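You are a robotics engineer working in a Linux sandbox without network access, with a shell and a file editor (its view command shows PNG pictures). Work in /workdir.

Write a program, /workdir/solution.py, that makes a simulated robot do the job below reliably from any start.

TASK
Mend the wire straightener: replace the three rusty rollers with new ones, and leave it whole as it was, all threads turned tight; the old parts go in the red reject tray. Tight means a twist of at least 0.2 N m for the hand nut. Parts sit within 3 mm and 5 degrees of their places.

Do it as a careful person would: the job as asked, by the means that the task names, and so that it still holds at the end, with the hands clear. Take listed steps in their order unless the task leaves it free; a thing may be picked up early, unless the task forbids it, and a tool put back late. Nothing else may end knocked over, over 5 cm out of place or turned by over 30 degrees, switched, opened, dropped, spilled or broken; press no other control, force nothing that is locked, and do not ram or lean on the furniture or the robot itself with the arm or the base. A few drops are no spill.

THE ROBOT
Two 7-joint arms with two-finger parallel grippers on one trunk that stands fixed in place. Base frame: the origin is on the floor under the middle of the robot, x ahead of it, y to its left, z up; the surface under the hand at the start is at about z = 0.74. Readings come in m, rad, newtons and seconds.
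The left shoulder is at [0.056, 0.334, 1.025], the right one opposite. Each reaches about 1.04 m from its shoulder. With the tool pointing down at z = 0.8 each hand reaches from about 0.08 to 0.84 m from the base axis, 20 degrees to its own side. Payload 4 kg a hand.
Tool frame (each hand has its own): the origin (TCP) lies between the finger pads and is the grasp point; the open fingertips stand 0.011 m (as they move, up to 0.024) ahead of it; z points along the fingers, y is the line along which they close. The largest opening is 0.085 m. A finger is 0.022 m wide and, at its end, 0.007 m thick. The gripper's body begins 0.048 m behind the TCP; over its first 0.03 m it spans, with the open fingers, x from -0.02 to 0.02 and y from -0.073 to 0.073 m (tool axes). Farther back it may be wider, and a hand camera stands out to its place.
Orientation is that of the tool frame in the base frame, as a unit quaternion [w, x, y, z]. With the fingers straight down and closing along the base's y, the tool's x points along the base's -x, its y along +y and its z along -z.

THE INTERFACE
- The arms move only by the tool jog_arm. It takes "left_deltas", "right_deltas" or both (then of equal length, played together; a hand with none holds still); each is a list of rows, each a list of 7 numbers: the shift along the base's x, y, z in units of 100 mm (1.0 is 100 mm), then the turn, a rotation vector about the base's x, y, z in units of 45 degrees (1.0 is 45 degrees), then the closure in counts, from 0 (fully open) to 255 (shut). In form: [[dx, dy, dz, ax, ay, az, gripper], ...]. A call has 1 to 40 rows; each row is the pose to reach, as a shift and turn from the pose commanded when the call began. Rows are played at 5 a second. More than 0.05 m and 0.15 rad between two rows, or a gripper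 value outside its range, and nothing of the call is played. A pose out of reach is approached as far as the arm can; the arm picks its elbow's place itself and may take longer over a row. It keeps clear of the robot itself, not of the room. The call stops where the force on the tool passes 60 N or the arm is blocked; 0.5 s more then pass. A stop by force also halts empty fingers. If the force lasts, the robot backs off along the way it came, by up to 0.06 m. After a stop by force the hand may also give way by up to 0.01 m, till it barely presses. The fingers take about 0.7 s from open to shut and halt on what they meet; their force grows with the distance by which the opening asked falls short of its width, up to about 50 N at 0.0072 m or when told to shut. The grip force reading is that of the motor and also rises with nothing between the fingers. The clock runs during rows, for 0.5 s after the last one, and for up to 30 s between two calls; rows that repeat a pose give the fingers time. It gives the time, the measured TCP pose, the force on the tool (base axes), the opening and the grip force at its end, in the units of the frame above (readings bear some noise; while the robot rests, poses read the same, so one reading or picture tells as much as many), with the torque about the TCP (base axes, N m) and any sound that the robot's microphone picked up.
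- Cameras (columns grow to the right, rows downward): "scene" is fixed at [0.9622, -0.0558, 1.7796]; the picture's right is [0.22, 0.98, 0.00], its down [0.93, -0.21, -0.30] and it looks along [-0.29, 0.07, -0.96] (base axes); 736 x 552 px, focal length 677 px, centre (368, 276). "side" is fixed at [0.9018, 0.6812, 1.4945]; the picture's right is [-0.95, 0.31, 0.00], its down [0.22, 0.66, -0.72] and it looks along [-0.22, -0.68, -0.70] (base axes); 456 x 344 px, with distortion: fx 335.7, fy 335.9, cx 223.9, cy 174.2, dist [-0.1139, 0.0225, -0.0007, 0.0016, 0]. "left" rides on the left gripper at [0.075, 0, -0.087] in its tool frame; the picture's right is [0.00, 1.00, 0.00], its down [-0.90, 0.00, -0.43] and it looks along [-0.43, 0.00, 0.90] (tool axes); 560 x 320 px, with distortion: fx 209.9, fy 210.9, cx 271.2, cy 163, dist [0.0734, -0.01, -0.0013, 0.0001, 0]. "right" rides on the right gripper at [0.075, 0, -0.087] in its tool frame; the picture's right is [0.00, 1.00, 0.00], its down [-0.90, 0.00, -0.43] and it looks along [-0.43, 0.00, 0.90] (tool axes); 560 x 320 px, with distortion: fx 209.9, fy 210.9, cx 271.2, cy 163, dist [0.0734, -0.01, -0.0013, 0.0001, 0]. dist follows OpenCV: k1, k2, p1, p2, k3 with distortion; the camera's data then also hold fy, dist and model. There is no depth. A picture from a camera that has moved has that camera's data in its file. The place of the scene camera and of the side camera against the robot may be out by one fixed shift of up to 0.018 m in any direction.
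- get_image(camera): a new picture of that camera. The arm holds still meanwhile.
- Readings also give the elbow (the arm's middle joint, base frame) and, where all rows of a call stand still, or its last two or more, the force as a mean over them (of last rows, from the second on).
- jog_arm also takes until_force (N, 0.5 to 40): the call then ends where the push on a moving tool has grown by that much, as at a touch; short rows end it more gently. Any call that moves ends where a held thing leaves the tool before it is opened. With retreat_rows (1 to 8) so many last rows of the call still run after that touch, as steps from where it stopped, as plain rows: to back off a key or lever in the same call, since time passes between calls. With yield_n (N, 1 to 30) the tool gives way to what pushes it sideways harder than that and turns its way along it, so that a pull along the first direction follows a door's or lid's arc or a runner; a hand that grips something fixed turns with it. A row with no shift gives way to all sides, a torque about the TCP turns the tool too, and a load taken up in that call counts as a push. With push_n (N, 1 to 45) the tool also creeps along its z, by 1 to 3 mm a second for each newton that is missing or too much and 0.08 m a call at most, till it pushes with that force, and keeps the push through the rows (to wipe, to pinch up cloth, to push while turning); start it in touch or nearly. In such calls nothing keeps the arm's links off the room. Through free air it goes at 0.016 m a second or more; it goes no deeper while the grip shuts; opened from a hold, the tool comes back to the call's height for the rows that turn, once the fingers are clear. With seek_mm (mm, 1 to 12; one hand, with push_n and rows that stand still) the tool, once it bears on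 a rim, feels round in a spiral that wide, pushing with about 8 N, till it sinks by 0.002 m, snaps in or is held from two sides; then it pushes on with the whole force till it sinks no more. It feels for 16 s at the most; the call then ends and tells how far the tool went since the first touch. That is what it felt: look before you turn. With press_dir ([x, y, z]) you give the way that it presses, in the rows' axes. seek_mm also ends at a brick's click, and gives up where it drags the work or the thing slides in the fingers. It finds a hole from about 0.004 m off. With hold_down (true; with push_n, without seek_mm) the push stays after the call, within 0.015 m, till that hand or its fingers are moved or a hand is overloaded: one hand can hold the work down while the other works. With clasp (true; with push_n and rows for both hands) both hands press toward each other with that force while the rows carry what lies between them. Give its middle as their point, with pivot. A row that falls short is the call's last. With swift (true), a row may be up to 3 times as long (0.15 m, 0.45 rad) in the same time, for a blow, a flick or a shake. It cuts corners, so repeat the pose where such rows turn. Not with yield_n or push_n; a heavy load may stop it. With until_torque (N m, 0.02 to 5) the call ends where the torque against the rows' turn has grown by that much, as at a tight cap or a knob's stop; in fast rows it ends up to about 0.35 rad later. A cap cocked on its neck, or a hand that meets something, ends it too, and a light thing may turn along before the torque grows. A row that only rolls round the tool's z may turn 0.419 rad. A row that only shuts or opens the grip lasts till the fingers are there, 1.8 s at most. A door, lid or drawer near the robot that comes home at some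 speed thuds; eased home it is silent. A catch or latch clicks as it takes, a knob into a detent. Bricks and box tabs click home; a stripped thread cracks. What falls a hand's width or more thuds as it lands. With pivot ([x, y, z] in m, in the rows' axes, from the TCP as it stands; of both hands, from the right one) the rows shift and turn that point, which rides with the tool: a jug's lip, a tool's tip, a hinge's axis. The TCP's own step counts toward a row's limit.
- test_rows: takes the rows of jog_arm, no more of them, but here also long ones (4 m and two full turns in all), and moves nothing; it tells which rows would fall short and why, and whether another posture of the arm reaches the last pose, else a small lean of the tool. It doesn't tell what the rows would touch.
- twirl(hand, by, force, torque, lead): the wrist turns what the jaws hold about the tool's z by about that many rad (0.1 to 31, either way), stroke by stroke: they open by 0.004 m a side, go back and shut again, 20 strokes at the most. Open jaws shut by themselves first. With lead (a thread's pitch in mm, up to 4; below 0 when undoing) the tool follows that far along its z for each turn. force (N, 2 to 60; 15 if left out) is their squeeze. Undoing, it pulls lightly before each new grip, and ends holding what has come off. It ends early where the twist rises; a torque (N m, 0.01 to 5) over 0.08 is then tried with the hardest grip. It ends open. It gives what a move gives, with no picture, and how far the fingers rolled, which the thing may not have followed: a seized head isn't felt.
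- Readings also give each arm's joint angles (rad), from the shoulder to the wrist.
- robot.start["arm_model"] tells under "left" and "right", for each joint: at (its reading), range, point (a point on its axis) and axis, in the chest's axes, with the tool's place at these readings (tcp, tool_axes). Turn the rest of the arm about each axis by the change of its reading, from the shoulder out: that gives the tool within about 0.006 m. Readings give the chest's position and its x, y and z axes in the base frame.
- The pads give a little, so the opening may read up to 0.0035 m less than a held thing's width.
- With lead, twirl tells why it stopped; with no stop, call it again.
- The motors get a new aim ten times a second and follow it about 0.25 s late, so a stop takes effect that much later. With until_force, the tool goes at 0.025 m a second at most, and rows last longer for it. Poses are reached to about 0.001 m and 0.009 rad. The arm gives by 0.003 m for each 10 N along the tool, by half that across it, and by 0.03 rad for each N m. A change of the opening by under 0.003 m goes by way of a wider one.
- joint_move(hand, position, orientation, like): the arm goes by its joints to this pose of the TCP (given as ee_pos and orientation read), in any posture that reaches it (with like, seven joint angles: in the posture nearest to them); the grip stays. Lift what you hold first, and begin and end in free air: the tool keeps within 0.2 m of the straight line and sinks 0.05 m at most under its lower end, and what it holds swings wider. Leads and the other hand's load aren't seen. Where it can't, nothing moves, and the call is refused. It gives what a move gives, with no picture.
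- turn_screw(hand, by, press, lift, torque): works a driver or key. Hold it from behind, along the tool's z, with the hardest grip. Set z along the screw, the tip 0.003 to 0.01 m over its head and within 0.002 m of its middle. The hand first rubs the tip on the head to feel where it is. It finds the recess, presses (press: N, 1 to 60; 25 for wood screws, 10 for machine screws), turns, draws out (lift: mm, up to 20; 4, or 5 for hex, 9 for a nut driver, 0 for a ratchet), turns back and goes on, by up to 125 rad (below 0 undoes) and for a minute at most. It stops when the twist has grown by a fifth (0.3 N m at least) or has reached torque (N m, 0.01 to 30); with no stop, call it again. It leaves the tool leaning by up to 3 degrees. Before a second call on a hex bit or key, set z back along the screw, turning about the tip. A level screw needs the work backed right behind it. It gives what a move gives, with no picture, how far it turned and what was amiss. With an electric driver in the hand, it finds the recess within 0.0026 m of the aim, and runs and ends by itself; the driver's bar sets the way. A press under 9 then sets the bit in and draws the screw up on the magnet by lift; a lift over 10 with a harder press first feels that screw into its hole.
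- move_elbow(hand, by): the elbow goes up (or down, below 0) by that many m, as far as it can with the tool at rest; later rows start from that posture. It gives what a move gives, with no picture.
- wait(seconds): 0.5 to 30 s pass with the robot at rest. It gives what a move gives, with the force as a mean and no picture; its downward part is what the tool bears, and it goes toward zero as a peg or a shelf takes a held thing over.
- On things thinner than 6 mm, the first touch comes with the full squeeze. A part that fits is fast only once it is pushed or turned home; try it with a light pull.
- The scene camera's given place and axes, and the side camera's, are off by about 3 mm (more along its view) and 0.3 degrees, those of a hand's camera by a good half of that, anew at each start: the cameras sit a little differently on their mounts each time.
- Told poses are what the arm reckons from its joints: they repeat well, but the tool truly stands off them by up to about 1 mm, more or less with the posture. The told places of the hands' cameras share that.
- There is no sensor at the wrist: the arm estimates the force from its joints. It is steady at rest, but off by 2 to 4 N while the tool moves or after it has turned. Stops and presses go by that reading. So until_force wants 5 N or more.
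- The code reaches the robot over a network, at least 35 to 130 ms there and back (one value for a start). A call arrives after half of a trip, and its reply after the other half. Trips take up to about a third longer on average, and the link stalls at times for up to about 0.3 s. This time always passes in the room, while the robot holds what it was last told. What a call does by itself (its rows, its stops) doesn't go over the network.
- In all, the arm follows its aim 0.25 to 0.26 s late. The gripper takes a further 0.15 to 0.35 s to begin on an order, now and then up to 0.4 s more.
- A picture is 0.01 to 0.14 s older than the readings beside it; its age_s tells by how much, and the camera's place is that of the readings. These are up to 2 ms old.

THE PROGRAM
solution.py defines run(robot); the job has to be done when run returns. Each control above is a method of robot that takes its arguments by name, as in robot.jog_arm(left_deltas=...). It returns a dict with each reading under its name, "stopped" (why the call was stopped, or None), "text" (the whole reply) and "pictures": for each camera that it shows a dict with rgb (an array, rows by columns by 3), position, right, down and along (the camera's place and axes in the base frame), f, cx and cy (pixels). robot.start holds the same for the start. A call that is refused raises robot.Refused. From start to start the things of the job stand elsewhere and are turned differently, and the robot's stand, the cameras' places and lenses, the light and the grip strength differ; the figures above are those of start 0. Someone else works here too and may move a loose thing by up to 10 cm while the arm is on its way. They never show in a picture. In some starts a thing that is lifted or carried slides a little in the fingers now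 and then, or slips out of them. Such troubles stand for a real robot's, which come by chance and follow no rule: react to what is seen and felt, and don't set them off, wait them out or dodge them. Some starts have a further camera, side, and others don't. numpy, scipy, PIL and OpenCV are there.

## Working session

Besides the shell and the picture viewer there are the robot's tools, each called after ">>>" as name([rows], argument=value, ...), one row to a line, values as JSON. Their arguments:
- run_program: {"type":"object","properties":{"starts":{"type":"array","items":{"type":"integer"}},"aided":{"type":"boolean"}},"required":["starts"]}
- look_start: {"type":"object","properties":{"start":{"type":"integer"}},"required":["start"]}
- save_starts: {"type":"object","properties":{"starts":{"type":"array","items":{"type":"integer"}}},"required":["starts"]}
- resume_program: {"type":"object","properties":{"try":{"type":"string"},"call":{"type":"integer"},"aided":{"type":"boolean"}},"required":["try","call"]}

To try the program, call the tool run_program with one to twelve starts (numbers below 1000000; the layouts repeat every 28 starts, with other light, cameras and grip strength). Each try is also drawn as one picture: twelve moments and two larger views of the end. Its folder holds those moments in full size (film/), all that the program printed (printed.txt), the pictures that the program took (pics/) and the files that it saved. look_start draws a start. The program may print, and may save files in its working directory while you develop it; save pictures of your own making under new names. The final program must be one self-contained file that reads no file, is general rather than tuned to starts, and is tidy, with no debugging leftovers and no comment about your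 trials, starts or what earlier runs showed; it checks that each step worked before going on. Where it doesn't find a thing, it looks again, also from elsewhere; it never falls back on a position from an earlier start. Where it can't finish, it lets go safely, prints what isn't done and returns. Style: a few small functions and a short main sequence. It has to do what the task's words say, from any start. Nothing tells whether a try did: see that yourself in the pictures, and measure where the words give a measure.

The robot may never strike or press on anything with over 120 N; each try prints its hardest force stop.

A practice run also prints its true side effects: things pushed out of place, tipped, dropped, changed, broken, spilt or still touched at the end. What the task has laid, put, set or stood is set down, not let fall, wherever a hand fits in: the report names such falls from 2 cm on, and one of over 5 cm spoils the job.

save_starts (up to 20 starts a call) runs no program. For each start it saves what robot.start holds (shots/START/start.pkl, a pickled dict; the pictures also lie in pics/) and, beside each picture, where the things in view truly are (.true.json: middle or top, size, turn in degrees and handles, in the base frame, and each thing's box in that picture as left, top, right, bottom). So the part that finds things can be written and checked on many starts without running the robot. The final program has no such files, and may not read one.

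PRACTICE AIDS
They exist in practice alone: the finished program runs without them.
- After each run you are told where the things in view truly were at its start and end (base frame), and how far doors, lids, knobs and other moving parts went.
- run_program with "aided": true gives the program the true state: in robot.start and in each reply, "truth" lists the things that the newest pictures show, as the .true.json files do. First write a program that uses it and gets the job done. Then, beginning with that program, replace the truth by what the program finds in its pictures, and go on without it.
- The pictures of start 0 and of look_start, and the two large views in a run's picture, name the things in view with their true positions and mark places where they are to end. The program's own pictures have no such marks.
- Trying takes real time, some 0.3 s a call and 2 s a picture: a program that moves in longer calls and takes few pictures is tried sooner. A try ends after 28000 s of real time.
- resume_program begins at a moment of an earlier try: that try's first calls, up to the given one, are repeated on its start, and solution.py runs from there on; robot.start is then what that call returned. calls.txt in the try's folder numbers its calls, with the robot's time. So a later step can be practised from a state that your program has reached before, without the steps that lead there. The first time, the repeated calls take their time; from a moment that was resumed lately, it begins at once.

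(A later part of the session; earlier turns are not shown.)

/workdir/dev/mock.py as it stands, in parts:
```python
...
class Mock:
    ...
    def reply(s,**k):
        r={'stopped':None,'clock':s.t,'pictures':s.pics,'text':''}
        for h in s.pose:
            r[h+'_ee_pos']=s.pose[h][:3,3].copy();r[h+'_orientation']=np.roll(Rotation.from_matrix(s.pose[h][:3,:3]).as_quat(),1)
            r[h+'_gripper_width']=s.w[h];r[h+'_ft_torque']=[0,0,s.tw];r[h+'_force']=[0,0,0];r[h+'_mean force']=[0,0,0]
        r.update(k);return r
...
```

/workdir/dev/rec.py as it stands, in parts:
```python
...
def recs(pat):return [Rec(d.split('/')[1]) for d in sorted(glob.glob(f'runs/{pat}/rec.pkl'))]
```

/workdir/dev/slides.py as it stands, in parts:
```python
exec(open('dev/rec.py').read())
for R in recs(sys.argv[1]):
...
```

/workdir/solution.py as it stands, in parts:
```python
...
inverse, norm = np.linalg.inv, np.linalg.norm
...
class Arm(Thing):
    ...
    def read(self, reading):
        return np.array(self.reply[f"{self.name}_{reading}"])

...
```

>>> run_program(starts=[100,101,102,103,104,105,106,107,108,109,110,111])

```text
start 100: the program ran to its end; ended at 1092 s after 475 calls; force stops 0; side effects: none; picture: runs/017_start100/film.png
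truly, at the start (base frame, m): straightener body middle [0.632, -0.075, 0.775], turned 83.0 degrees; grooved roller middle [0.601, -0.165, 0.773], turned 83.0 degrees; grooved roller middle [0.612, -0.466, 0.749], turned 174.0 degrees; grooved roller middle [0.771, -0.251, 0.754], turned -107.0 degrees; grooved roller middle [0.652, -0.077, 0.773], turned 83.0 degrees; grooved roller middle [0.616, -0.042, 0.773], turned 83.0 degrees; grooved roller middle [0.66, -0.016, 0.773], turned 83.0 degrees; grooved roller middle [0.916, -0.294, 0.749], turned -10.0 degrees; long keeper bar middle [0.612, -0.073, 0.788], turned 83.0 degrees; short keeper bar middle [0.652, -0.077, 0.788], turned 83.0 degrees; roller guard middle [0.632, -0.075, 0.809], turned 83.0 degrees; hand nut middle [0.614, -0.219, 0.808], turned 83.0 degrees; hand nut middle [0.65, 0.069, 0.808], turned 83.0 degrees; rusty roller middle [0.644, -0.139, 0.773], turned 83.0 degrees; rusty roller middle [0.608, -0.103, 0.773], turned 83.0 degrees; rusty roller middle [0.624, 0.02, 0.773], turned 83.0 degrees
truly, at the end (base frame, m): straightener body middle [0.632, -0.075, 0.775], turned 83.0 degrees; grooved roller middle [0.601, -0.165, 0.773], turned 83.0 degrees; grooved roller middle [0.645, -0.139, 0.773], turned -147.0 degrees; grooved roller middle [0.609, -0.103, 0.773], turned -180.0 degrees; grooved roller middle [0.652, -0.078, 0.773], turned 83.0 degrees; grooved roller middle [0.616, -0.042, 0.773], turned 83.0 degrees; grooved roller middle [0.66, -0.016, 0.773], turned 83.0 degrees; grooved roller middle [0.624, 0.02, 0.773], turned 91.0 degrees; long keeper bar middle [0.612, -0.072, 0.788], turned 83.0 degrees; short keeper bar middle [0.652, -0.077, 0.788], turned 83.0 degrees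; roller guard middle [0.632, -0.075, 0.809], turned 83.0 degrees; hand nut middle [0.614, -0.219, 0.808], turned -46.0 degrees; hand nut middle [0.65, 0.069, 0.808], turned -39.0 degrees; rusty roller middle [0.686, 0.198, 0.753], turned 100.0 degrees; rusty roller middle [0.572, 0.2, 0.753], turned 80.0 degrees; rusty roller middle [0.629, 0.201, 0.753], turned 129.0 degrees
The rollers are replaced and the straightener is whole and tight.

start 101: the program ran to its end; ended at 1006 s after 437 calls; force stops 0; side effects: none; picture: runs/017_start101/film.png
truly, at the start (base frame, m): straightener body middle [0.555, -0.033, 0.775], turned 86.0 degrees; grooved roller middle [0.529, -0.125, 0.773], turned 86.0 degrees; grooved roller middle [0.708, -0.365, 0.749], turned -32.0 degrees; grooved roller middle [0.499, -0.286, 0.749], turned -177.0 degrees; grooved roller middle [0.575, -0.034, 0.773], turned 86.0 degrees; grooved roller middle [0.537, -0.001, 0.773], turned 86.0 degrees; grooved roller middle [0.579, 0.027, 0.773], turned 86.0 degrees; grooved roller middle [0.631, -0.272, 0.759], turned -28.0 degrees; long keeper bar middle [0.535, -0.032, 0.788], turned 86.0 degrees; short keeper bar middle [0.575, -0.034, 0.788], turned 86.0 degrees; roller guard middle [0.555, -0.033, 0.809], turned 86.0 degrees; hand nut middle [0.546, -0.178, 0.808], turned 86.0 degrees; hand nut middle [0.564, 0.112, 0.808], turned 86.0 degrees; rusty roller middle [0.571, -0.096, 0.773], turned 86.0 degrees; rusty roller middle [0.533, -0.063, 0.773], turned 86.0 degrees; rusty roller middle [0.541, 0.061, 0.773], turned 86.0 degrees
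truly, at the end (base frame, m): straightener body middle [0.555, -0.033, 0.775], turned 86.0 degrees; grooved roller middle [0.529, -0.125, 0.773], turned 86.0 degrees; grooved roller middle [0.534, -0.063, 0.773], turned -29.0 degrees; grooved roller middle [0.571, -0.096, 0.773], turned -156.0 degrees; grooved roller middle [0.575, -0.034, 0.773], turned 86.0 degrees; grooved roller middle [0.537, -0.001, 0.773], turned 86.0 degrees; grooved roller middle [0.579, 0.027, 0.773], turned 86.0 degrees; grooved roller middle [0.541, 0.061, 0.773], turned 104.0 degrees; long keeper bar middle [0.535, -0.032, 0.788], turned 86.0 degrees; short keeper bar middle [0.576, -0.035, 0.788], turned 86.0 degrees; roller guard middle [0.556, -0.034, 0.809], turned 86.0 degrees; hand nut middle [0.546, -0.178, 0.808], turned -37.0 degrees; hand nut middle [0.564, 0.112, 0.808], turned -33.0 degrees; rusty roller middle [0.687, 0.3, 0.753], turned -170.0 degrees; rusty roller middle [0.571, 0.3, 0.753], turned 90.0 degrees; rusty roller middle [0.632, 0.301, 0.753], turned 139.0 degrees
The rollers are replaced and the straightener is whole and tight.

start 102: the program ran to its end; ended at 1034 s after 442 calls; force stops 0; side effects: none; picture: runs/017_start102/film.png
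truly, at the start (base frame, m): straightener body middle [0.701, -0.06, 0.775], turned 92.0 degrees; grooved roller middle [0.685, -0.153, 0.773], turned 92.0 degrees; grooved roller middle [0.647, -0.429, 0.749], turned -123.0 degrees; grooved roller middle [0.534, -0.263, 0.749], turned -58.0 degrees; grooved roller middle [0.721, -0.059, 0.773], turned 92.0 degrees; grooved roller middle [0.68, -0.03, 0.773], turned 92.0 degrees; grooved roller middle [0.719, 0.003, 0.773], turned 92.0 degrees; grooved roller middle [0.867, -0.349, 0.749], turned 107.0 degrees; long keeper bar middle [0.681, -0.061, 0.788], turned 92.0 degrees; short keeper bar middle [0.721, -0.059, 0.788], turned 92.0 degrees; roller guard middle [0.701, -0.06, 0.809], turned 92.0 degrees; hand nut middle [0.707, -0.205, 0.808], turned 92.0 degrees; hand nut middle [0.695, 0.085, 0.808], turned 92.0 degrees; rusty roller middle [0.724, -0.121, 0.773], turned 92.0 degrees; rusty roller middle [0.683, -0.092, 0.773], turned 92.0 degrees; rusty roller middle [0.677, 0.032, 0.773], turned 92.0 degrees
truly, at the end (base frame, m): straightener body middle [0.701, -0.06, 0.775], turned 92.0 degrees; grooved roller middle [0.685, -0.154, 0.773], turned 92.0 degrees; grooved roller middle [0.683, -0.091, 0.773], turned -109.0 degrees; grooved roller middle [0.724, -0.121, 0.773], turned -33.0 degrees; grooved roller middle [0.721, -0.059, 0.773], turned 92.0 degrees; grooved roller middle [0.68, -0.029, 0.773], turned 92.0 degrees; grooved roller middle [0.719, 0.003, 0.773], turned 92.0 degrees; grooved roller middle [0.677, 0.032, 0.773], turned 76.0 degrees; long keeper bar middle [0.681, -0.061, 0.788], turned 92.0 degrees; short keeper bar middle [0.721, -0.059, 0.788], turned 93.0 degrees;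 roller guard middle [0.702, -0.061, 0.809], turned 92.0 degrees; hand nut middle [0.707, -0.205, 0.808], turned -25.0 degrees; hand nut middle [0.695, 0.085, 0.808], turned -21.0 degrees; rusty roller middle [0.738, 0.25, 0.753], turned 111.0 degrees; rusty roller middle [0.622, 0.25, 0.753], turned 80.0 degrees; rusty roller middle [0.677, 0.251, 0.753], turned 130.0 degrees
The rollers are replaced and the straightener is whole and tight.

start 103: the program ran to its end; ended at 1396 s after 664 calls; force stops 0; side effects: none; picture: runs/017_start103/film.png
truly, at the start (base frame, m): straightener body middle [0.668, -0.02, 0.775], turned 142.0 degrees; grooved roller middle [0.729, -0.093, 0.773], turned 142.0 degrees; grooved roller middle [0.494, -0.278, 0.749], turned -180.0 degrees; grooved roller middle [0.597, -0.21, 0.749], turned 126.0 degrees; grooved roller middle [0.68, -0.004, 0.773], turned 142.0 degrees; grooved roller middle [0.631, -0.017, 0.773], turned 142.0 degrees; grooved roller middle [0.631, 0.034, 0.773], turned 142.0 degrees; grooved roller middle [0.881, -0.342, 0.749], turned -139.0 degrees; long keeper bar middle [0.655, -0.036, 0.788], turned 142.0 degrees; short keeper bar middle [0.68, -0.004, 0.788], turned 142.0 degrees; roller guard middle [0.668, -0.02, 0.809], turned 142.0 degrees; hand nut middle [0.782, -0.108, 0.808], turned 142.0 degrees; hand nut middle [0.553, 0.069, 0.808], turned 142.0 degrees; rusty roller middle [0.729, -0.042, 0.773], turned 142.0 degrees; rusty roller middle [0.68, -0.055, 0.773], turned 142.0 degrees; rusty roller middle [0.582, 0.021, 0.773], turned 142.0 degrees
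truly, at the end (base frame, m): straightener body middle [0.667, -0.02, 0.775], turned 142.0 degrees; grooved roller middle [0.729, -0.093, 0.773], turned 142.0 degrees; grooved roller middle [0.728, -0.042, 0.773], turned -110.0 degrees; grooved roller middle [0.68, -0.055, 0.773], turned -168.0 degrees; grooved roller middle [0.68, -0.004, 0.773], turned 142.0 degrees; grooved roller middle [0.63, -0.016, 0.773], turned 142.0 degrees; grooved roller middle [0.631, 0.034, 0.773], turned 142.0 degrees; grooved roller middle [0.582, 0.021, 0.773], turned -142.0 degrees; long keeper bar middle [0.655, -0.036, 0.788], turned 142.0 degrees; short keeper bar middle [0.68, -0.004, 0.788], turned 142.0 degrees; roller guard middle [0.669, -0.02, 0.809], turned 142.0 degrees; hand nut middle [0.782, -0.109, 0.808], turned 38.0 degrees; hand nut middle [0.553, 0.069, 0.808], turned 39.0 degrees; rusty roller middle [0.688, 0.203, 0.753], turned -171.0 degrees; rusty roller middle [0.571, 0.198, 0.753], turned 131.0 degrees; rusty roller middle [0.627, 0.202, 0.753], turned 160.0 degrees
The rollers are replaced and the straightener is whole and tight.

start 104: the program ran to its end; ended at 1127 s after 489 calls; force stops 0; side effects: none; picture: runs/017_start104/film.png
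truly, at the start (base frame, m): straightener body middle [0.692, 0.053, 0.775], turned -92.0 degrees; grooved roller middle [0.716, 0.145, 0.773], turned -92.0 degrees; grooved roller middle [1.017, 0.303, 0.749], turned 55.0 degrees; grooved roller middle [0.597, 0.264, 0.749], turned 173.0 degrees; grooved roller middle [0.672, 0.053, 0.773], turned -92.0 degrees; grooved roller middle [0.71, 0.021, 0.773], turned -92.0 degrees; grooved roller middle [0.669, -0.008, 0.773], turned -92.0 degrees; grooved roller middle [0.803, 0.196, 0.749], turned -18.0 degrees; long keeper bar middle [0.712, 0.052, 0.788], turned -92.0 degrees; short keeper bar middle [0.672, 0.053, 0.788], turned -92.0 degrees; roller guard middle [0.692, 0.053, 0.809], turned -92.0 degrees; hand nut middle [0.698, 0.198, 0.808], turned -92.0 degrees; hand nut middle [0.685, -0.092, 0.808], turned -92.0 degrees; rusty roller middle [0.674, 0.115, 0.773], turned -93.0 degrees; rusty roller middle [0.713, 0.083, 0.773], turned -92.0 degrees; rusty roller middle [0.708, -0.041, 0.773], turned -92.0 degrees
truly, at the end (base frame, m): straightener body middle [0.692, 0.053, 0.775], turned -92.0 degrees; grooved roller middle [0.716, 0.145, 0.773], turned -92.0 degrees; grooved roller middle [0.707, -0.041, 0.773], turned 17.0 degrees; grooved roller middle [0.713, 0.083, 0.773], turned -154.0 degrees; grooved roller middle [0.672, 0.053, 0.773], turned -92.0 degrees; grooved roller middle [0.71, 0.021, 0.773], turned -92.0 degrees; grooved roller middle [0.669, -0.008, 0.773], turned -93.0 degrees; grooved roller middle [0.675, 0.115, 0.773], turned -15.0 degrees; long keeper bar middle [0.712, 0.051, 0.788], turned -92.0 degrees; short keeper bar middle [0.672, 0.053, 0.788], turned -92.0 degrees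; roller guard middle [0.692, 0.051, 0.809], turned -93.0 degrees; hand nut middle [0.698, 0.197, 0.808], turned 145.0 degrees; hand nut middle [0.685, -0.092, 0.808], turned 148.0 degrees; rusty roller middle [0.762, -0.25, 0.753], turned -80.0 degrees; rusty roller middle [0.878, -0.25, 0.753], turned -120.0 degrees; rusty roller middle [0.819, -0.253, 0.753], turned -40.0 degrees
The rollers are replaced and the straightener is whole and tight.

start 105: the program ran to its end; ended at 1071 s after 454 calls; force stops 0; side effects: none; picture: runs/017_start105/film.png
truly, at the start (base frame, m): straightener body middle [0.625, -0.097, 0.775], turned 110.0 degrees; grooved roller middle [0.637, -0.191, 0.773], turned 110.0 degrees; grooved roller middle [0.518, -0.357, 0.749], turned 11.0 degrees; grooved roller middle [0.603, -0.409, 0.755], turned -122.0 degrees; grooved roller middle [0.644, -0.09, 0.773], turned 110.0 degrees; grooved roller middle [0.595, -0.074, 0.773], turned 110.0 degrees; grooved roller middle [0.623, -0.031, 0.773], turned 110.0 degrees; grooved roller middle [0.904, -0.319, 0.749], turned -114.0 degrees; long keeper bar middle [0.606, -0.103, 0.788], turned 110.0 degrees; short keeper bar middle [0.644, -0.09, 0.788], turned 110.0 degrees; roller guard middle [0.625, -0.097, 0.809], turned 110.0 degrees; hand nut middle [0.673, -0.233, 0.808], turned 110.0 degrees; hand nut middle [0.576, 0.04, 0.808], turned 110.0 degrees; rusty roller middle [0.664, -0.148, 0.773], turned 110.0 degrees; rusty roller middle [0.616, -0.133, 0.773], turned 110.0 degrees; rusty roller middle [0.575, -0.016, 0.773], turned 110.0 degrees
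truly, at the end (base frame, m): straightener body middle [0.625, -0.097, 0.775], turned 110.0 degrees; grooved roller middle [0.637, -0.191, 0.773], turned 110.0 degrees; grooved roller middle [0.664, -0.148, 0.773], turned 61.0 degrees; grooved roller middle [0.616, -0.132, 0.773], turned -26.0 degrees; grooved roller middle [0.644, -0.09, 0.773], turned 110.0 degrees; grooved roller middle [0.595, -0.074, 0.773], turned 110.0 degrees; grooved roller middle [0.623, -0.031, 0.773], turned 110.0 degrees; grooved roller middle [0.575, -0.016, 0.773], turned -153.0 degrees; long keeper bar middle [0.606, -0.103, 0.788], turned 110.0 degrees; short keeper bar middle [0.644, -0.09, 0.788], turned 110.0 degrees; roller guard middle [0.626, -0.097, 0.809], turned 110.0 degrees; hand nut middle [0.673, -0.233, 0.808], turned 0.0 degrees; hand nut middle [0.576, 0.04, 0.808], turned -4.0 degrees; rusty roller middle [0.735, 0.201, 0.753], turned -180.0 degrees; rusty roller middle [0.618, 0.202, 0.753], turned 81.0 degrees; rusty roller middle [0.675, 0.2, 0.753], turned 130.0 degrees
The rollers are replaced and the straightener is whole and tight.

start 106: the program ran to its end; ended at 1096 s after 479 calls; force stops 0; side effects: none; picture: runs/017_start106/film.png
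truly, at the start (base frame, m): straightener body middle [0.617, 0.0, 0.775], turned 137.0 degrees; grooved roller middle [0.671, -0.078, 0.773], turned 137.0 degrees; grooved roller middle [0.777, -0.21, 0.749], turned 114.0 degrees; grooved roller middle [0.63, -0.205, 0.749], turned -174.0 degrees; grooved roller middle [0.631, 0.014, 0.773], turned 137.0 degrees; grooved roller middle [0.581, 0.007, 0.773], turned 137.0 degrees; grooved roller middle [0.586, 0.057, 0.773], turned 137.0 degrees; grooved roller middle [0.517, -0.428, 0.749], turned 87.0 degrees; long keeper bar middle [0.603, -0.015, 0.788], turned 137.0 degrees; short keeper bar middle [0.631, 0.015, 0.788], turned 137.0 degrees; roller guard middle [0.617, 0.0, 0.809], turned 137.0 degrees; hand nut middle [0.723, -0.099, 0.808], turned 137.0 degrees; hand nut middle [0.512, 0.099, 0.808], turned 137.0 degrees; rusty roller middle [0.676, -0.028, 0.773], turned 137.0 degrees; rusty roller middle [0.626, -0.036, 0.773], turned 137.0 degrees; rusty roller middle [0.536, 0.049, 0.773], turned 137.0 degrees
truly, at the end (base frame, m): straightener body middle [0.617, 0.0, 0.775], turned 137.0 degrees; grooved roller middle [0.671, -0.079, 0.773], turned 137.0 degrees; grooved roller middle [0.536, 0.049, 0.773], turned 85.0 degrees; grooved roller middle [0.626, -0.036, 0.773], turned -136.0 degrees; grooved roller middle [0.631, 0.014, 0.773], turned 137.0 degrees; grooved roller middle [0.581, 0.007, 0.773], turned 137.0 degrees; grooved roller middle [0.586, 0.057, 0.773], turned 137.0 degrees; grooved roller middle [0.676, -0.028, 0.773], turned -179.0 degrees; long keeper bar middle [0.603, -0.015, 0.788], turned 136.0 degrees; short keeper bar middle [0.63, 0.014, 0.788], turned 137.0 degrees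; roller guard middle [0.618, -0.001, 0.809], turned 137.0 degrees; hand nut middle [0.723, -0.099, 0.808], turned 14.0 degrees; hand nut middle [0.512, 0.099, 0.808], turned 10.0 degrees; rusty roller middle [0.688, 0.25, 0.753], turned -171.0 degrees; rusty roller middle [0.572, 0.249, 0.753], turned 80.0 degrees; rusty roller middle [0.629, 0.252, 0.753], turned 159.0 degrees
The rollers are replaced and the straightener is whole and tight.

start 107: the program ran to its end; ended at 1053 s after 442 calls; force stops 0; side effects: none; picture: runs/017_start107/film.png
truly, at the start (base frame, m): straightener body middle [0.669, 0.084, 0.775], turned 90.0 degrees; grooved roller middle [0.65, -0.009, 0.773], turned 90.0 degrees; grooved roller middle [0.561, -0.075, 0.749], turned -15.0 degrees; grooved roller middle [0.472, -0.19, 0.749], turned -124.0 degrees; grooved roller middle [0.689, 0.084, 0.773], turned 90.0 degrees; grooved roller middle [0.649, 0.115, 0.773], turned 90.0 degrees; grooved roller middle [0.689, 0.146, 0.773], turned 90.0 degrees; grooved roller middle [0.866, -0.16, 0.759], turned 127.0 degrees; long keeper bar middle [0.649, 0.084, 0.788], turned 90.0 degrees; short keeper bar middle [0.689, 0.084, 0.788], turned 90.0 degrees; roller guard middle [0.669, 0.084, 0.809], turned 90.0 degrees; hand nut middle [0.67, -0.061, 0.808], turned 90.0 degrees; hand nut middle [0.668, 0.229, 0.808], turned 90.0 degrees; rusty roller middle [0.69, 0.022, 0.773], turned 90.0 degrees; rusty roller middle [0.65, 0.053, 0.773], turned 90.0 degrees; rusty roller middle [0.649, 0.177, 0.773], turned 90.0 degrees
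truly, at the end (base frame, m): straightener body middle [0.669, 0.084, 0.775], turned 90.0 degrees; grooved roller middle [0.65, -0.009, 0.773], turned 90.0 degrees; grooved roller middle [0.65, 0.053, 0.773], turned 22.0 degrees; grooved roller middle [0.69, 0.023, 0.773], turned -112.0 degrees; grooved roller middle [0.689, 0.084, 0.773], turned 90.0 degrees; grooved roller middle [0.649, 0.116, 0.773], turned 90.0 degrees; grooved roller middle [0.689, 0.146, 0.773], turned 90.0 degrees; grooved roller middle [0.649, 0.177, 0.773], turned -139.0 degrees; long keeper bar middle [0.65, 0.085, 0.788], turned 90.0 degrees; short keeper bar middle [0.69, 0.084, 0.788], turned 90.0 degrees; roller guard middle [0.67, 0.085, 0.809], turned 90.0 degrees; hand nut middle [0.67, -0.061, 0.808], turned -33.0 degrees; hand nut middle [0.669, 0.229, 0.808], turned -18.0 degrees; rusty roller middle [0.688, 0.35, 0.753], turned 60.0 degrees; rusty roller middle [0.572, 0.351, 0.753], turned 90.0 degrees; rusty roller middle [0.631, 0.352, 0.753], turned 140.0 degrees
The rollers are replaced and the straightener is whole and tight.

start 108: the program ran to its end; ended at 1058 s after 443 calls; force stops 0; side effects: none; picture: runs/017_start108/film.png
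truly, at the start (base frame, m): straightener body middle [0.637, 0.05, 0.775], turned 79.0 degrees; grooved roller middle [0.6, -0.037, 0.773], turned 79.0 degrees; grooved roller middle [0.63, -0.196, 0.759], turned -71.0 degrees; grooved roller middle [0.679, -0.279, 0.749], turned 30.0 degrees; grooved roller middle [0.657, 0.046, 0.773], turned 79.0 degrees; grooved roller middle [0.623, 0.084, 0.773], turned 79.0 degrees; grooved roller middle [0.668, 0.107, 0.773], turned 79.0 degrees; grooved roller middle [0.835, -0.198, 0.749], turned -104.0 degrees; long keeper bar middle [0.617, 0.054, 0.788], turned 79.0 degrees; short keeper bar middle [0.657, 0.047, 0.788], turned 79.0 degrees; roller guard middle [0.637, 0.05, 0.809], turned 79.0 degrees; hand nut middle [0.61, -0.092, 0.808], turned 79.0 degrees; hand nut middle [0.664, 0.193, 0.808], turned 79.0 degrees; rusty roller middle [0.645, -0.014, 0.773], turned 79.0 degrees; rusty roller middle [0.612, 0.024, 0.773], turned 79.0 degrees; rusty roller middle [0.635, 0.145, 0.773], turned 79.0 degrees
truly, at the end (base frame, m): straightener body middle [0.637, 0.05, 0.775], turned 79.0 degrees; grooved roller middle [0.6, -0.038, 0.773], turned 79.0 degrees; grooved roller middle [0.612, 0.024, 0.773], turned -103.0 degrees; grooved roller middle [0.645, -0.014, 0.773], turned 54.0 degrees; grooved roller middle [0.657, 0.046, 0.773], turned 79.0 degrees; grooved roller middle [0.623, 0.084, 0.773], turned 79.0 degrees; grooved roller middle [0.668, 0.107, 0.773], turned 79.0 degrees; grooved roller middle [0.635, 0.146, 0.773], turned -17.0 degrees; long keeper bar middle [0.618, 0.054, 0.788], turned 79.0 degrees; short keeper bar middle [0.657, 0.047, 0.788], turned 80.0 degrees; roller guard middle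 [0.638, 0.05, 0.809], turned 79.0 degrees; hand nut middle [0.61, -0.092, 0.808], turned -37.0 degrees; hand nut middle [0.664, 0.193, 0.808], turned -70.0 degrees; rusty roller middle [0.738, 0.35, 0.753], turned 60.0 degrees; rusty roller middle [0.622, 0.351, 0.753], turned 90.0 degrees; rusty roller middle [0.683, 0.352, 0.753], turned 139.0 degrees
The rollers are replaced and the straightener is whole and tight.

start 109: the program ran to its end; ended at 1112 s after 464 calls; force stops 0; side effects: none; picture: runs/017_start109/film.png
truly, at the start (base frame, m): straightener body middle [0.616, 0.078, 0.775], turned 86.0 degrees; grooved roller middle [0.589, -0.013, 0.773], turned 86.0 degrees; grooved roller middle [0.457, -0.034, 0.749], turned 3.0 degrees; grooved roller middle [0.6, -0.294, 0.749], turned -81.0 degrees; grooved roller middle [0.636, 0.077, 0.773], turned 85.0 degrees; grooved roller middle [0.599, 0.111, 0.773], turned 86.0 degrees; grooved roller middle [0.641, 0.139, 0.773], turned 85.0 degrees; grooved roller middle [0.824, -0.041, 0.749], turned -120.0 degrees; long keeper bar middle [0.597, 0.08, 0.788], turned 86.0 degrees; short keeper bar middle [0.636, 0.077, 0.788], turned 86.0 degrees; roller guard middle [0.616, 0.078, 0.809], turned 86.0 degrees; hand nut middle [0.605, -0.066, 0.808], turned 86.0 degrees; hand nut middle [0.628, 0.223, 0.808], turned 86.0 degrees; rusty roller middle [0.632, 0.015, 0.773], turned 85.0 degrees; rusty roller middle [0.594, 0.049, 0.773], turned 86.0 degrees; rusty roller middle [0.604, 0.173, 0.773], turned 86.0 degrees
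truly, at the end (base frame, m): straightener body middle [0.616, 0.078, 0.775], turned 85.0 degrees; grooved roller middle [0.589, -0.013, 0.773], turned 84.0 degrees; grooved roller middle [0.631, 0.015, 0.773], turned 10.0 degrees; grooved roller middle [0.595, 0.049, 0.773], turned -88.0 degrees; grooved roller middle [0.636, 0.077, 0.773], turned 85.0 degrees; grooved roller middle [0.599, 0.111, 0.773], turned 85.0 degrees; grooved roller middle [0.641, 0.139, 0.773], turned 85.0 degrees; grooved roller middle [0.604, 0.172, 0.773], turned -158.0 degrees; long keeper bar middle [0.597, 0.08, 0.788], turned 85.0 degrees; short keeper bar middle [0.636, 0.076, 0.788], turned 85.0 degrees; roller guard middle [0.617, 0.077, 0.809], turned 85.0 degrees; hand nut middle [0.605, -0.066, 0.808], turned -37.0 degrees; hand nut middle [0.628, 0.223, 0.808], turned -64.0 degrees; rusty roller middle [0.688, 0.35, 0.753], turned 60.0 degrees; rusty roller middle [0.571, 0.35, 0.753], turned 90.0 degrees; rusty roller middle [0.631, 0.349, 0.753], turned 136.0 degrees
The rollers are replaced and the straightener is whole and tight.

start 110: the program ran to its end; ended at 1030 s after 445 calls; force stops 0; side effects: none; picture: runs/017_start110/film.png
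truly, at the start (base frame, m): straightener body middle [0.706, -0.061, 0.775], turned 96.0 degrees; grooved roller middle [0.696, -0.155, 0.773], turned 96.0 degrees; grooved roller middle [0.874, -0.1, 0.749], turned 169.0 degrees; grooved roller middle [0.648, -0.272, 0.759], turned 151.0 degrees; grooved roller middle [0.726, -0.059, 0.773], turned 96.0 degrees; grooved roller middle [0.683, -0.032, 0.773], turned 96.0 degrees; grooved roller middle [0.719, 0.003, 0.773], turned 96.0 degrees; grooved roller middle [0.562, -0.281, 0.749], turned -145.0 degrees; long keeper bar middle [0.686, -0.063, 0.788], turned 96.0 degrees; short keeper bar middle [0.726, -0.059, 0.788], turned 96.0 degrees; roller guard middle [0.706, -0.061, 0.809], turned 96.0 degrees; hand nut middle [0.722, -0.205, 0.808], turned 96.0 degrees; hand nut middle [0.691, 0.083, 0.808], turned 96.0 degrees; rusty roller middle [0.733, -0.12, 0.773], turned 96.0 degrees; rusty roller middle [0.69, -0.094, 0.773], turned 96.0 degrees; rusty roller middle [0.676, 0.029, 0.773], turned 96.0 degrees
truly, at the end (base frame, m): straightener body middle [0.706, -0.061, 0.775], turned 96.0 degrees; grooved roller middle [0.696, -0.156, 0.773], turned 96.0 degrees; grooved roller middle [0.677, 0.029, 0.773], turned 96.0 degrees; grooved roller middle [0.69, -0.094, 0.773], turned 157.0 degrees; grooved roller middle [0.726, -0.059, 0.773], turned 96.0 degrees; grooved roller middle [0.683, -0.032, 0.773], turned 96.0 degrees; grooved roller middle [0.719, 0.003, 0.773], turned 96.0 degrees; grooved roller middle [0.732, -0.12, 0.773], turned -110.0 degrees; long keeper bar middle [0.686, -0.063, 0.788], turned 96.0 degrees; short keeper bar middle [0.726, -0.058, 0.788], turned 96.0 degrees;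 roller guard middle [0.706, -0.061, 0.809], turned 96.0 degrees; hand nut middle [0.722, -0.205, 0.808], turned -19.0 degrees; hand nut middle [0.691, 0.083, 0.808], turned -21.0 degrees; rusty roller middle [0.738, 0.25, 0.753], turned 112.0 degrees; rusty roller middle [0.62, 0.25, 0.753], turned 80.0 degrees; rusty roller middle [0.678, 0.251, 0.753], turned 130.0 degrees
The rollers are replaced and the straightener is whole and tight.

start 111: the program ran to its end; ended at 1038 s after 445 calls; force stops 0; side effects: none; picture: runs/017_start111/film.png
truly, at the start (base frame, m): straightener body middle [0.604, 0.111, 0.775], turned -81.0 degrees; grooved roller middle [0.608, 0.206, 0.773], turned -81.0 degrees; grooved roller middle [0.814, 0.286, 0.749], turned 14.0 degrees; grooved roller middle [0.722, 0.162, 0.749], turned 103.0 degrees; grooved roller middle [0.584, 0.108, 0.773], turned -81.0 degrees; grooved roller middle [0.628, 0.084, 0.773], turned -81.0 degrees; grooved roller middle [0.594, 0.047, 0.773], turned -81.0 degrees; grooved roller middle [0.652, 0.38, 0.759], turned -12.0 degrees; long keeper bar middle [0.623, 0.114, 0.788], turned -81.0 degrees; short keeper bar middle [0.584, 0.108, 0.788], turned -81.0 degrees; roller guard middle [0.604, 0.111, 0.809], turned -81.0 degrees; hand nut middle [0.58, 0.254, 0.808], turned -81.0 degrees; hand nut middle [0.627, -0.032, 0.808], turned -81.0 degrees; rusty roller middle [0.574, 0.169, 0.773], turned -81.0 degrees; rusty roller middle [0.618, 0.145, 0.773], turned -81.0 degrees; rusty roller middle [0.638, 0.023, 0.773], turned -81.0 degrees
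truly, at the end (base frame, m): straightener body middle [0.604, 0.111, 0.775], turned -81.0 degrees; grooved roller middle [0.609, 0.206, 0.773], turned -81.0 degrees; grooved roller middle [0.574, 0.169, 0.773], turned 31.0 degrees; grooved roller middle [0.619, 0.145, 0.773], turned 158.0 degrees; grooved roller middle [0.584, 0.108, 0.773], turned -81.0 degrees; grooved roller middle [0.628, 0.084, 0.773], turned -81.0 degrees; grooved roller middle [0.594, 0.047, 0.773], turned -81.0 degrees; grooved roller middle [0.639, 0.022, 0.773], turned -88.0 degrees; long keeper bar middle [0.624, 0.114, 0.788], turned -81.0 degrees; short keeper bar middle [0.584, 0.107, 0.788], turned -80.0 degrees; roller guard middle [0.605, 0.11, 0.809], turned -81.0 degrees; hand nut middle [0.58, 0.254, 0.808], turned 154.0 degrees; hand nut middle [0.627, -0.032, 0.808], turned 153.0 degrees; rusty roller middle [0.611, -0.2, 0.753], turned -80.0 degrees; rusty roller middle [0.727, -0.2, 0.753], turned -110.0 degrees; rusty roller middle [0.67, -0.198, 0.753], turned -31.0 degrees
The rollers are replaced and the straightener is whole and tight.
```

View /workdir/runs/017_start108/film.png

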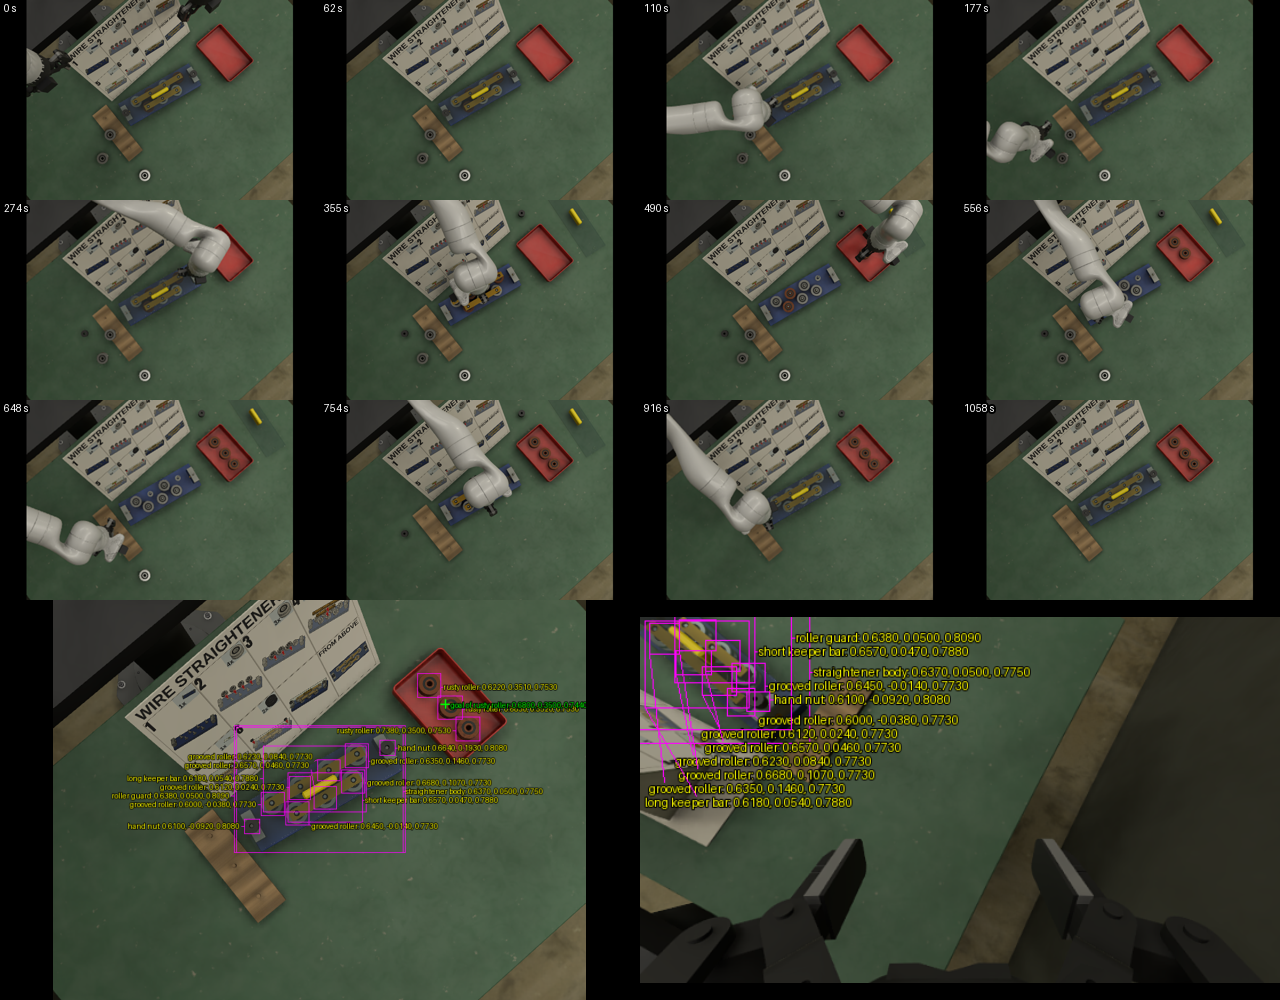

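```bash
cd /workdir; cp solution.py dev/solution_017.py; ls runs/017_start108; tail -32 runs/017_start108/calls.txt | cut -c1-130 | head -8; grep -h SOUND runs/01[356]_*/log.txt | sed 's/.*SOUND//' | sort | uniq -c; cat > t.py <<'E'
exec(open('dev/rec.py').read())
for R in recs(sys.argv[1]):
    L=[l.split() for l in open(f'runs/{R.name}/log.txt') if 'twists' in l and l[0].isdigit()]
    groups=[]
    for l in L:
        n=int(l[0])
        if groups and n-groups[-1][-1][0]<2:groups[-1].append((n,l[3]))
        else:groups.append([(n,l[3])])
    for g in groups:
        h='left' if g[0][1]=='L' else 'right';T=[];Y=[]
        for n,_ in g:
            r=R.calls[n-1][2];T.append(r[h+'_ft_torque'][2])
            tr=[t for t in r['truth'] if t['name']=='hand nut'];b=[t for t in r['truth'] if t['name']=='straightener body']
            t=min(tr,key=lambda t:norm(np.subtract(t['centre'],r[h+'_ee_pos'])))
            Y.append((t['yaw']-b[0]['yaw']+180)%360-180)
        idle=np.mean(T[1:5])
        print(R.name[4:],h[0],'idle %.2f'%idle,' '.join('%.0f:%.2f'%(y,t-idle) for y,t in zip(Y[5:],T[5:])))
E
python3 t.py '016_*' | cut -c1-260
```

```text
calls.txt
film
film.png
pics
printed.txt
solution.py
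412 997.8 s jog_arm
413 1003.2 s jog_arm
414 1004.4 s jog_arm
415 1009.7 s jog_arm
416 1010.8 s jog_arm
417 1016.1 s jog_arm
418 1017.3 s jog_arm
419 1022.6 s jog_arm
start59 r idle -0.04 -139:-0.18 -139:0.17 -141:0.27 -144:0.23 -147:0.29 -150:-0.04 -153:0.17 -156:0.10 -159:0.06 -162:0.43 -165:0.36 -167:0.84
start59 l idle -0.05 -133:-0.08 -133:0.01 -134:0.27 -137:0.43 -140:0.40 -143:0.58 -146:0.60
start62 r idle -0.05 -87:0.18 -90:0.15 -94:0.41 -97:0.71 -99:0.48 -100:0.52 -100:0.55
start62 l idle -0.00 -141:0.04 -141:0.17 -141:-0.03 -141:0.39 -143:0.51 -146:0.56 -149:0.57
start63 r idle -0.05 -140:0.01 -140:0.20 -140:0.14 -140:0.08 -141:0.38 -143:0.47 -146:0.60 -149:0.43 -152:0.55
start63 l idle -0.03 -124:-0.08 -124:0.29 -126:0.29 -129:0.49 -132:0.43 -135:0.46 -138:0.53 -141:0.81
start66 r idle 0.10 -105:-0.08 -107:0.37 -110:0.49 -110:0.35 -111:0.37 -111:0.42 -111:0.28 -111:0.22 -111:0.11 -111:0.03 -111:0.13 -112:0.45 -114:0.48 -117:0.62
start66 l idle 0.29 -112:-0.14 -114:0.11 -116:0.26 -119:0.37 -122:0.37 -125:0.32 -128:0.51 -131:0.53 -133:0.67
start67 r idle 0.06 -100:-0.08 -103:0.41 -103:0.34 -104:0.31 -104:0.20 -104:0.25 -104:0.30 -104:0.19 -104:0.08 -104:0.32 -106:0.48 -108:0.52 -111:0.57
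start67 l idle -0.02 -114:-0.09 -114:-0.13 -114:0.39 -117:0.19 -120:0.42 -122:0.38 -126:0.49 -128:0.62 -131:0.52
start69 r idle -0.06 -112:-0.01 -112:-0.07 -112:0.21 -112:0.31 -115:0.59 -118:0.61 -121:0.53
start69 l idle 0.04 -105:0.01 -105:-0.02 -105:0.23 -107:0.46 -110:0.35 -113:0.39 -116:0.46 -119:0.60 -122:0.60
start71 l idle -0.02 -104:-0.00 -105:0.38 -108:0.35 -111:0.44 -114:0.49 -118:0.32 -120:0.63 -123:0.70
start71 r idle -0.10 -119:-0.10 -119:0.23 -121:0.26 -124:0.21 -127:0.21 -130:0.24 -133:0.47 -136:0.32 -139:0.45 -142:0.45 -145:0.62
start74 r idle -0.12 -96:-0.02 -98:0.37 -101:0.31 -101:0.29 -101:0.19 -101:0.20 -101:0.10 -101:0.04 -101:0.09 -102:0.48 -105:0.48 -108:0.47 -111:0.55
start74 l idle -0.17 -99:0.06 -102:0.44 -106:0.45 -109:0.57 -112:0.41 -115:0.54 -116:0.58
start79 r idle -0.04 -111:-0.20 -111:-0.06 -111:0.08 -112:0.45 -115:0.30 -118:0.33 -121:0.52 -124:0.57 -127:0.73
start79 l idle 0.09 -144:-0.09 -144:-0.11 -144:0.06 -144:0.28 -147:0.28 -150:0.44 -153:0.42 -156:0.50 -159:0.67
start80 r idle -0.08 -98:-0.01 -98:-0.09 -98:0.33 -101:0.45 -103:0.47 -106:0.50 -109:0.37 -112:0.60 -115:0.57
start80 l idle -0.00 -133:-0.01 -133:0.25 -134:0.61 -137:0.56 -140:0.55 -143:0.60 -146:0.70
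start81 r idle -0.04 -100:-0.21 -100:0.25 -103:0.28 -106:0.46 -108:0.40 -111:0.76 -114:0.58
start81 l idle -0.23 -141:-0.13 -141:-0.05 -141:0.22 -142:0.37 -145:0.56 -148:0.46 -151:0.64
start82 r idle 0.02 -99:-0.12 -101:0.32 -101:0.24 -101:0.12 -101:0.09 -102:0.10 -102:0.00 -102:0.10 -103:0.42 -106:0.36 -109:0.35 -111:0.47 -114:0.47 -116:0.48 -119:0.64
start82 l idle -0.15 -93:-0.11 -96:0.23 -100:0.39 -103:0.36 -104:0.39 -105:0.45 -105:0.45 -105:0.48 -105:0.20 -105:0.24 -105:-0.04 -105:-0.02 -105:0.10 -106:0.56 -109:0.41 -112:0.41 -114:0.36
start82 l idle -0.27 -115:-0.05 -115:0.25 -115:0.63 -115:0.77 -117:0.94 -119:0.84 -120:0.58
```

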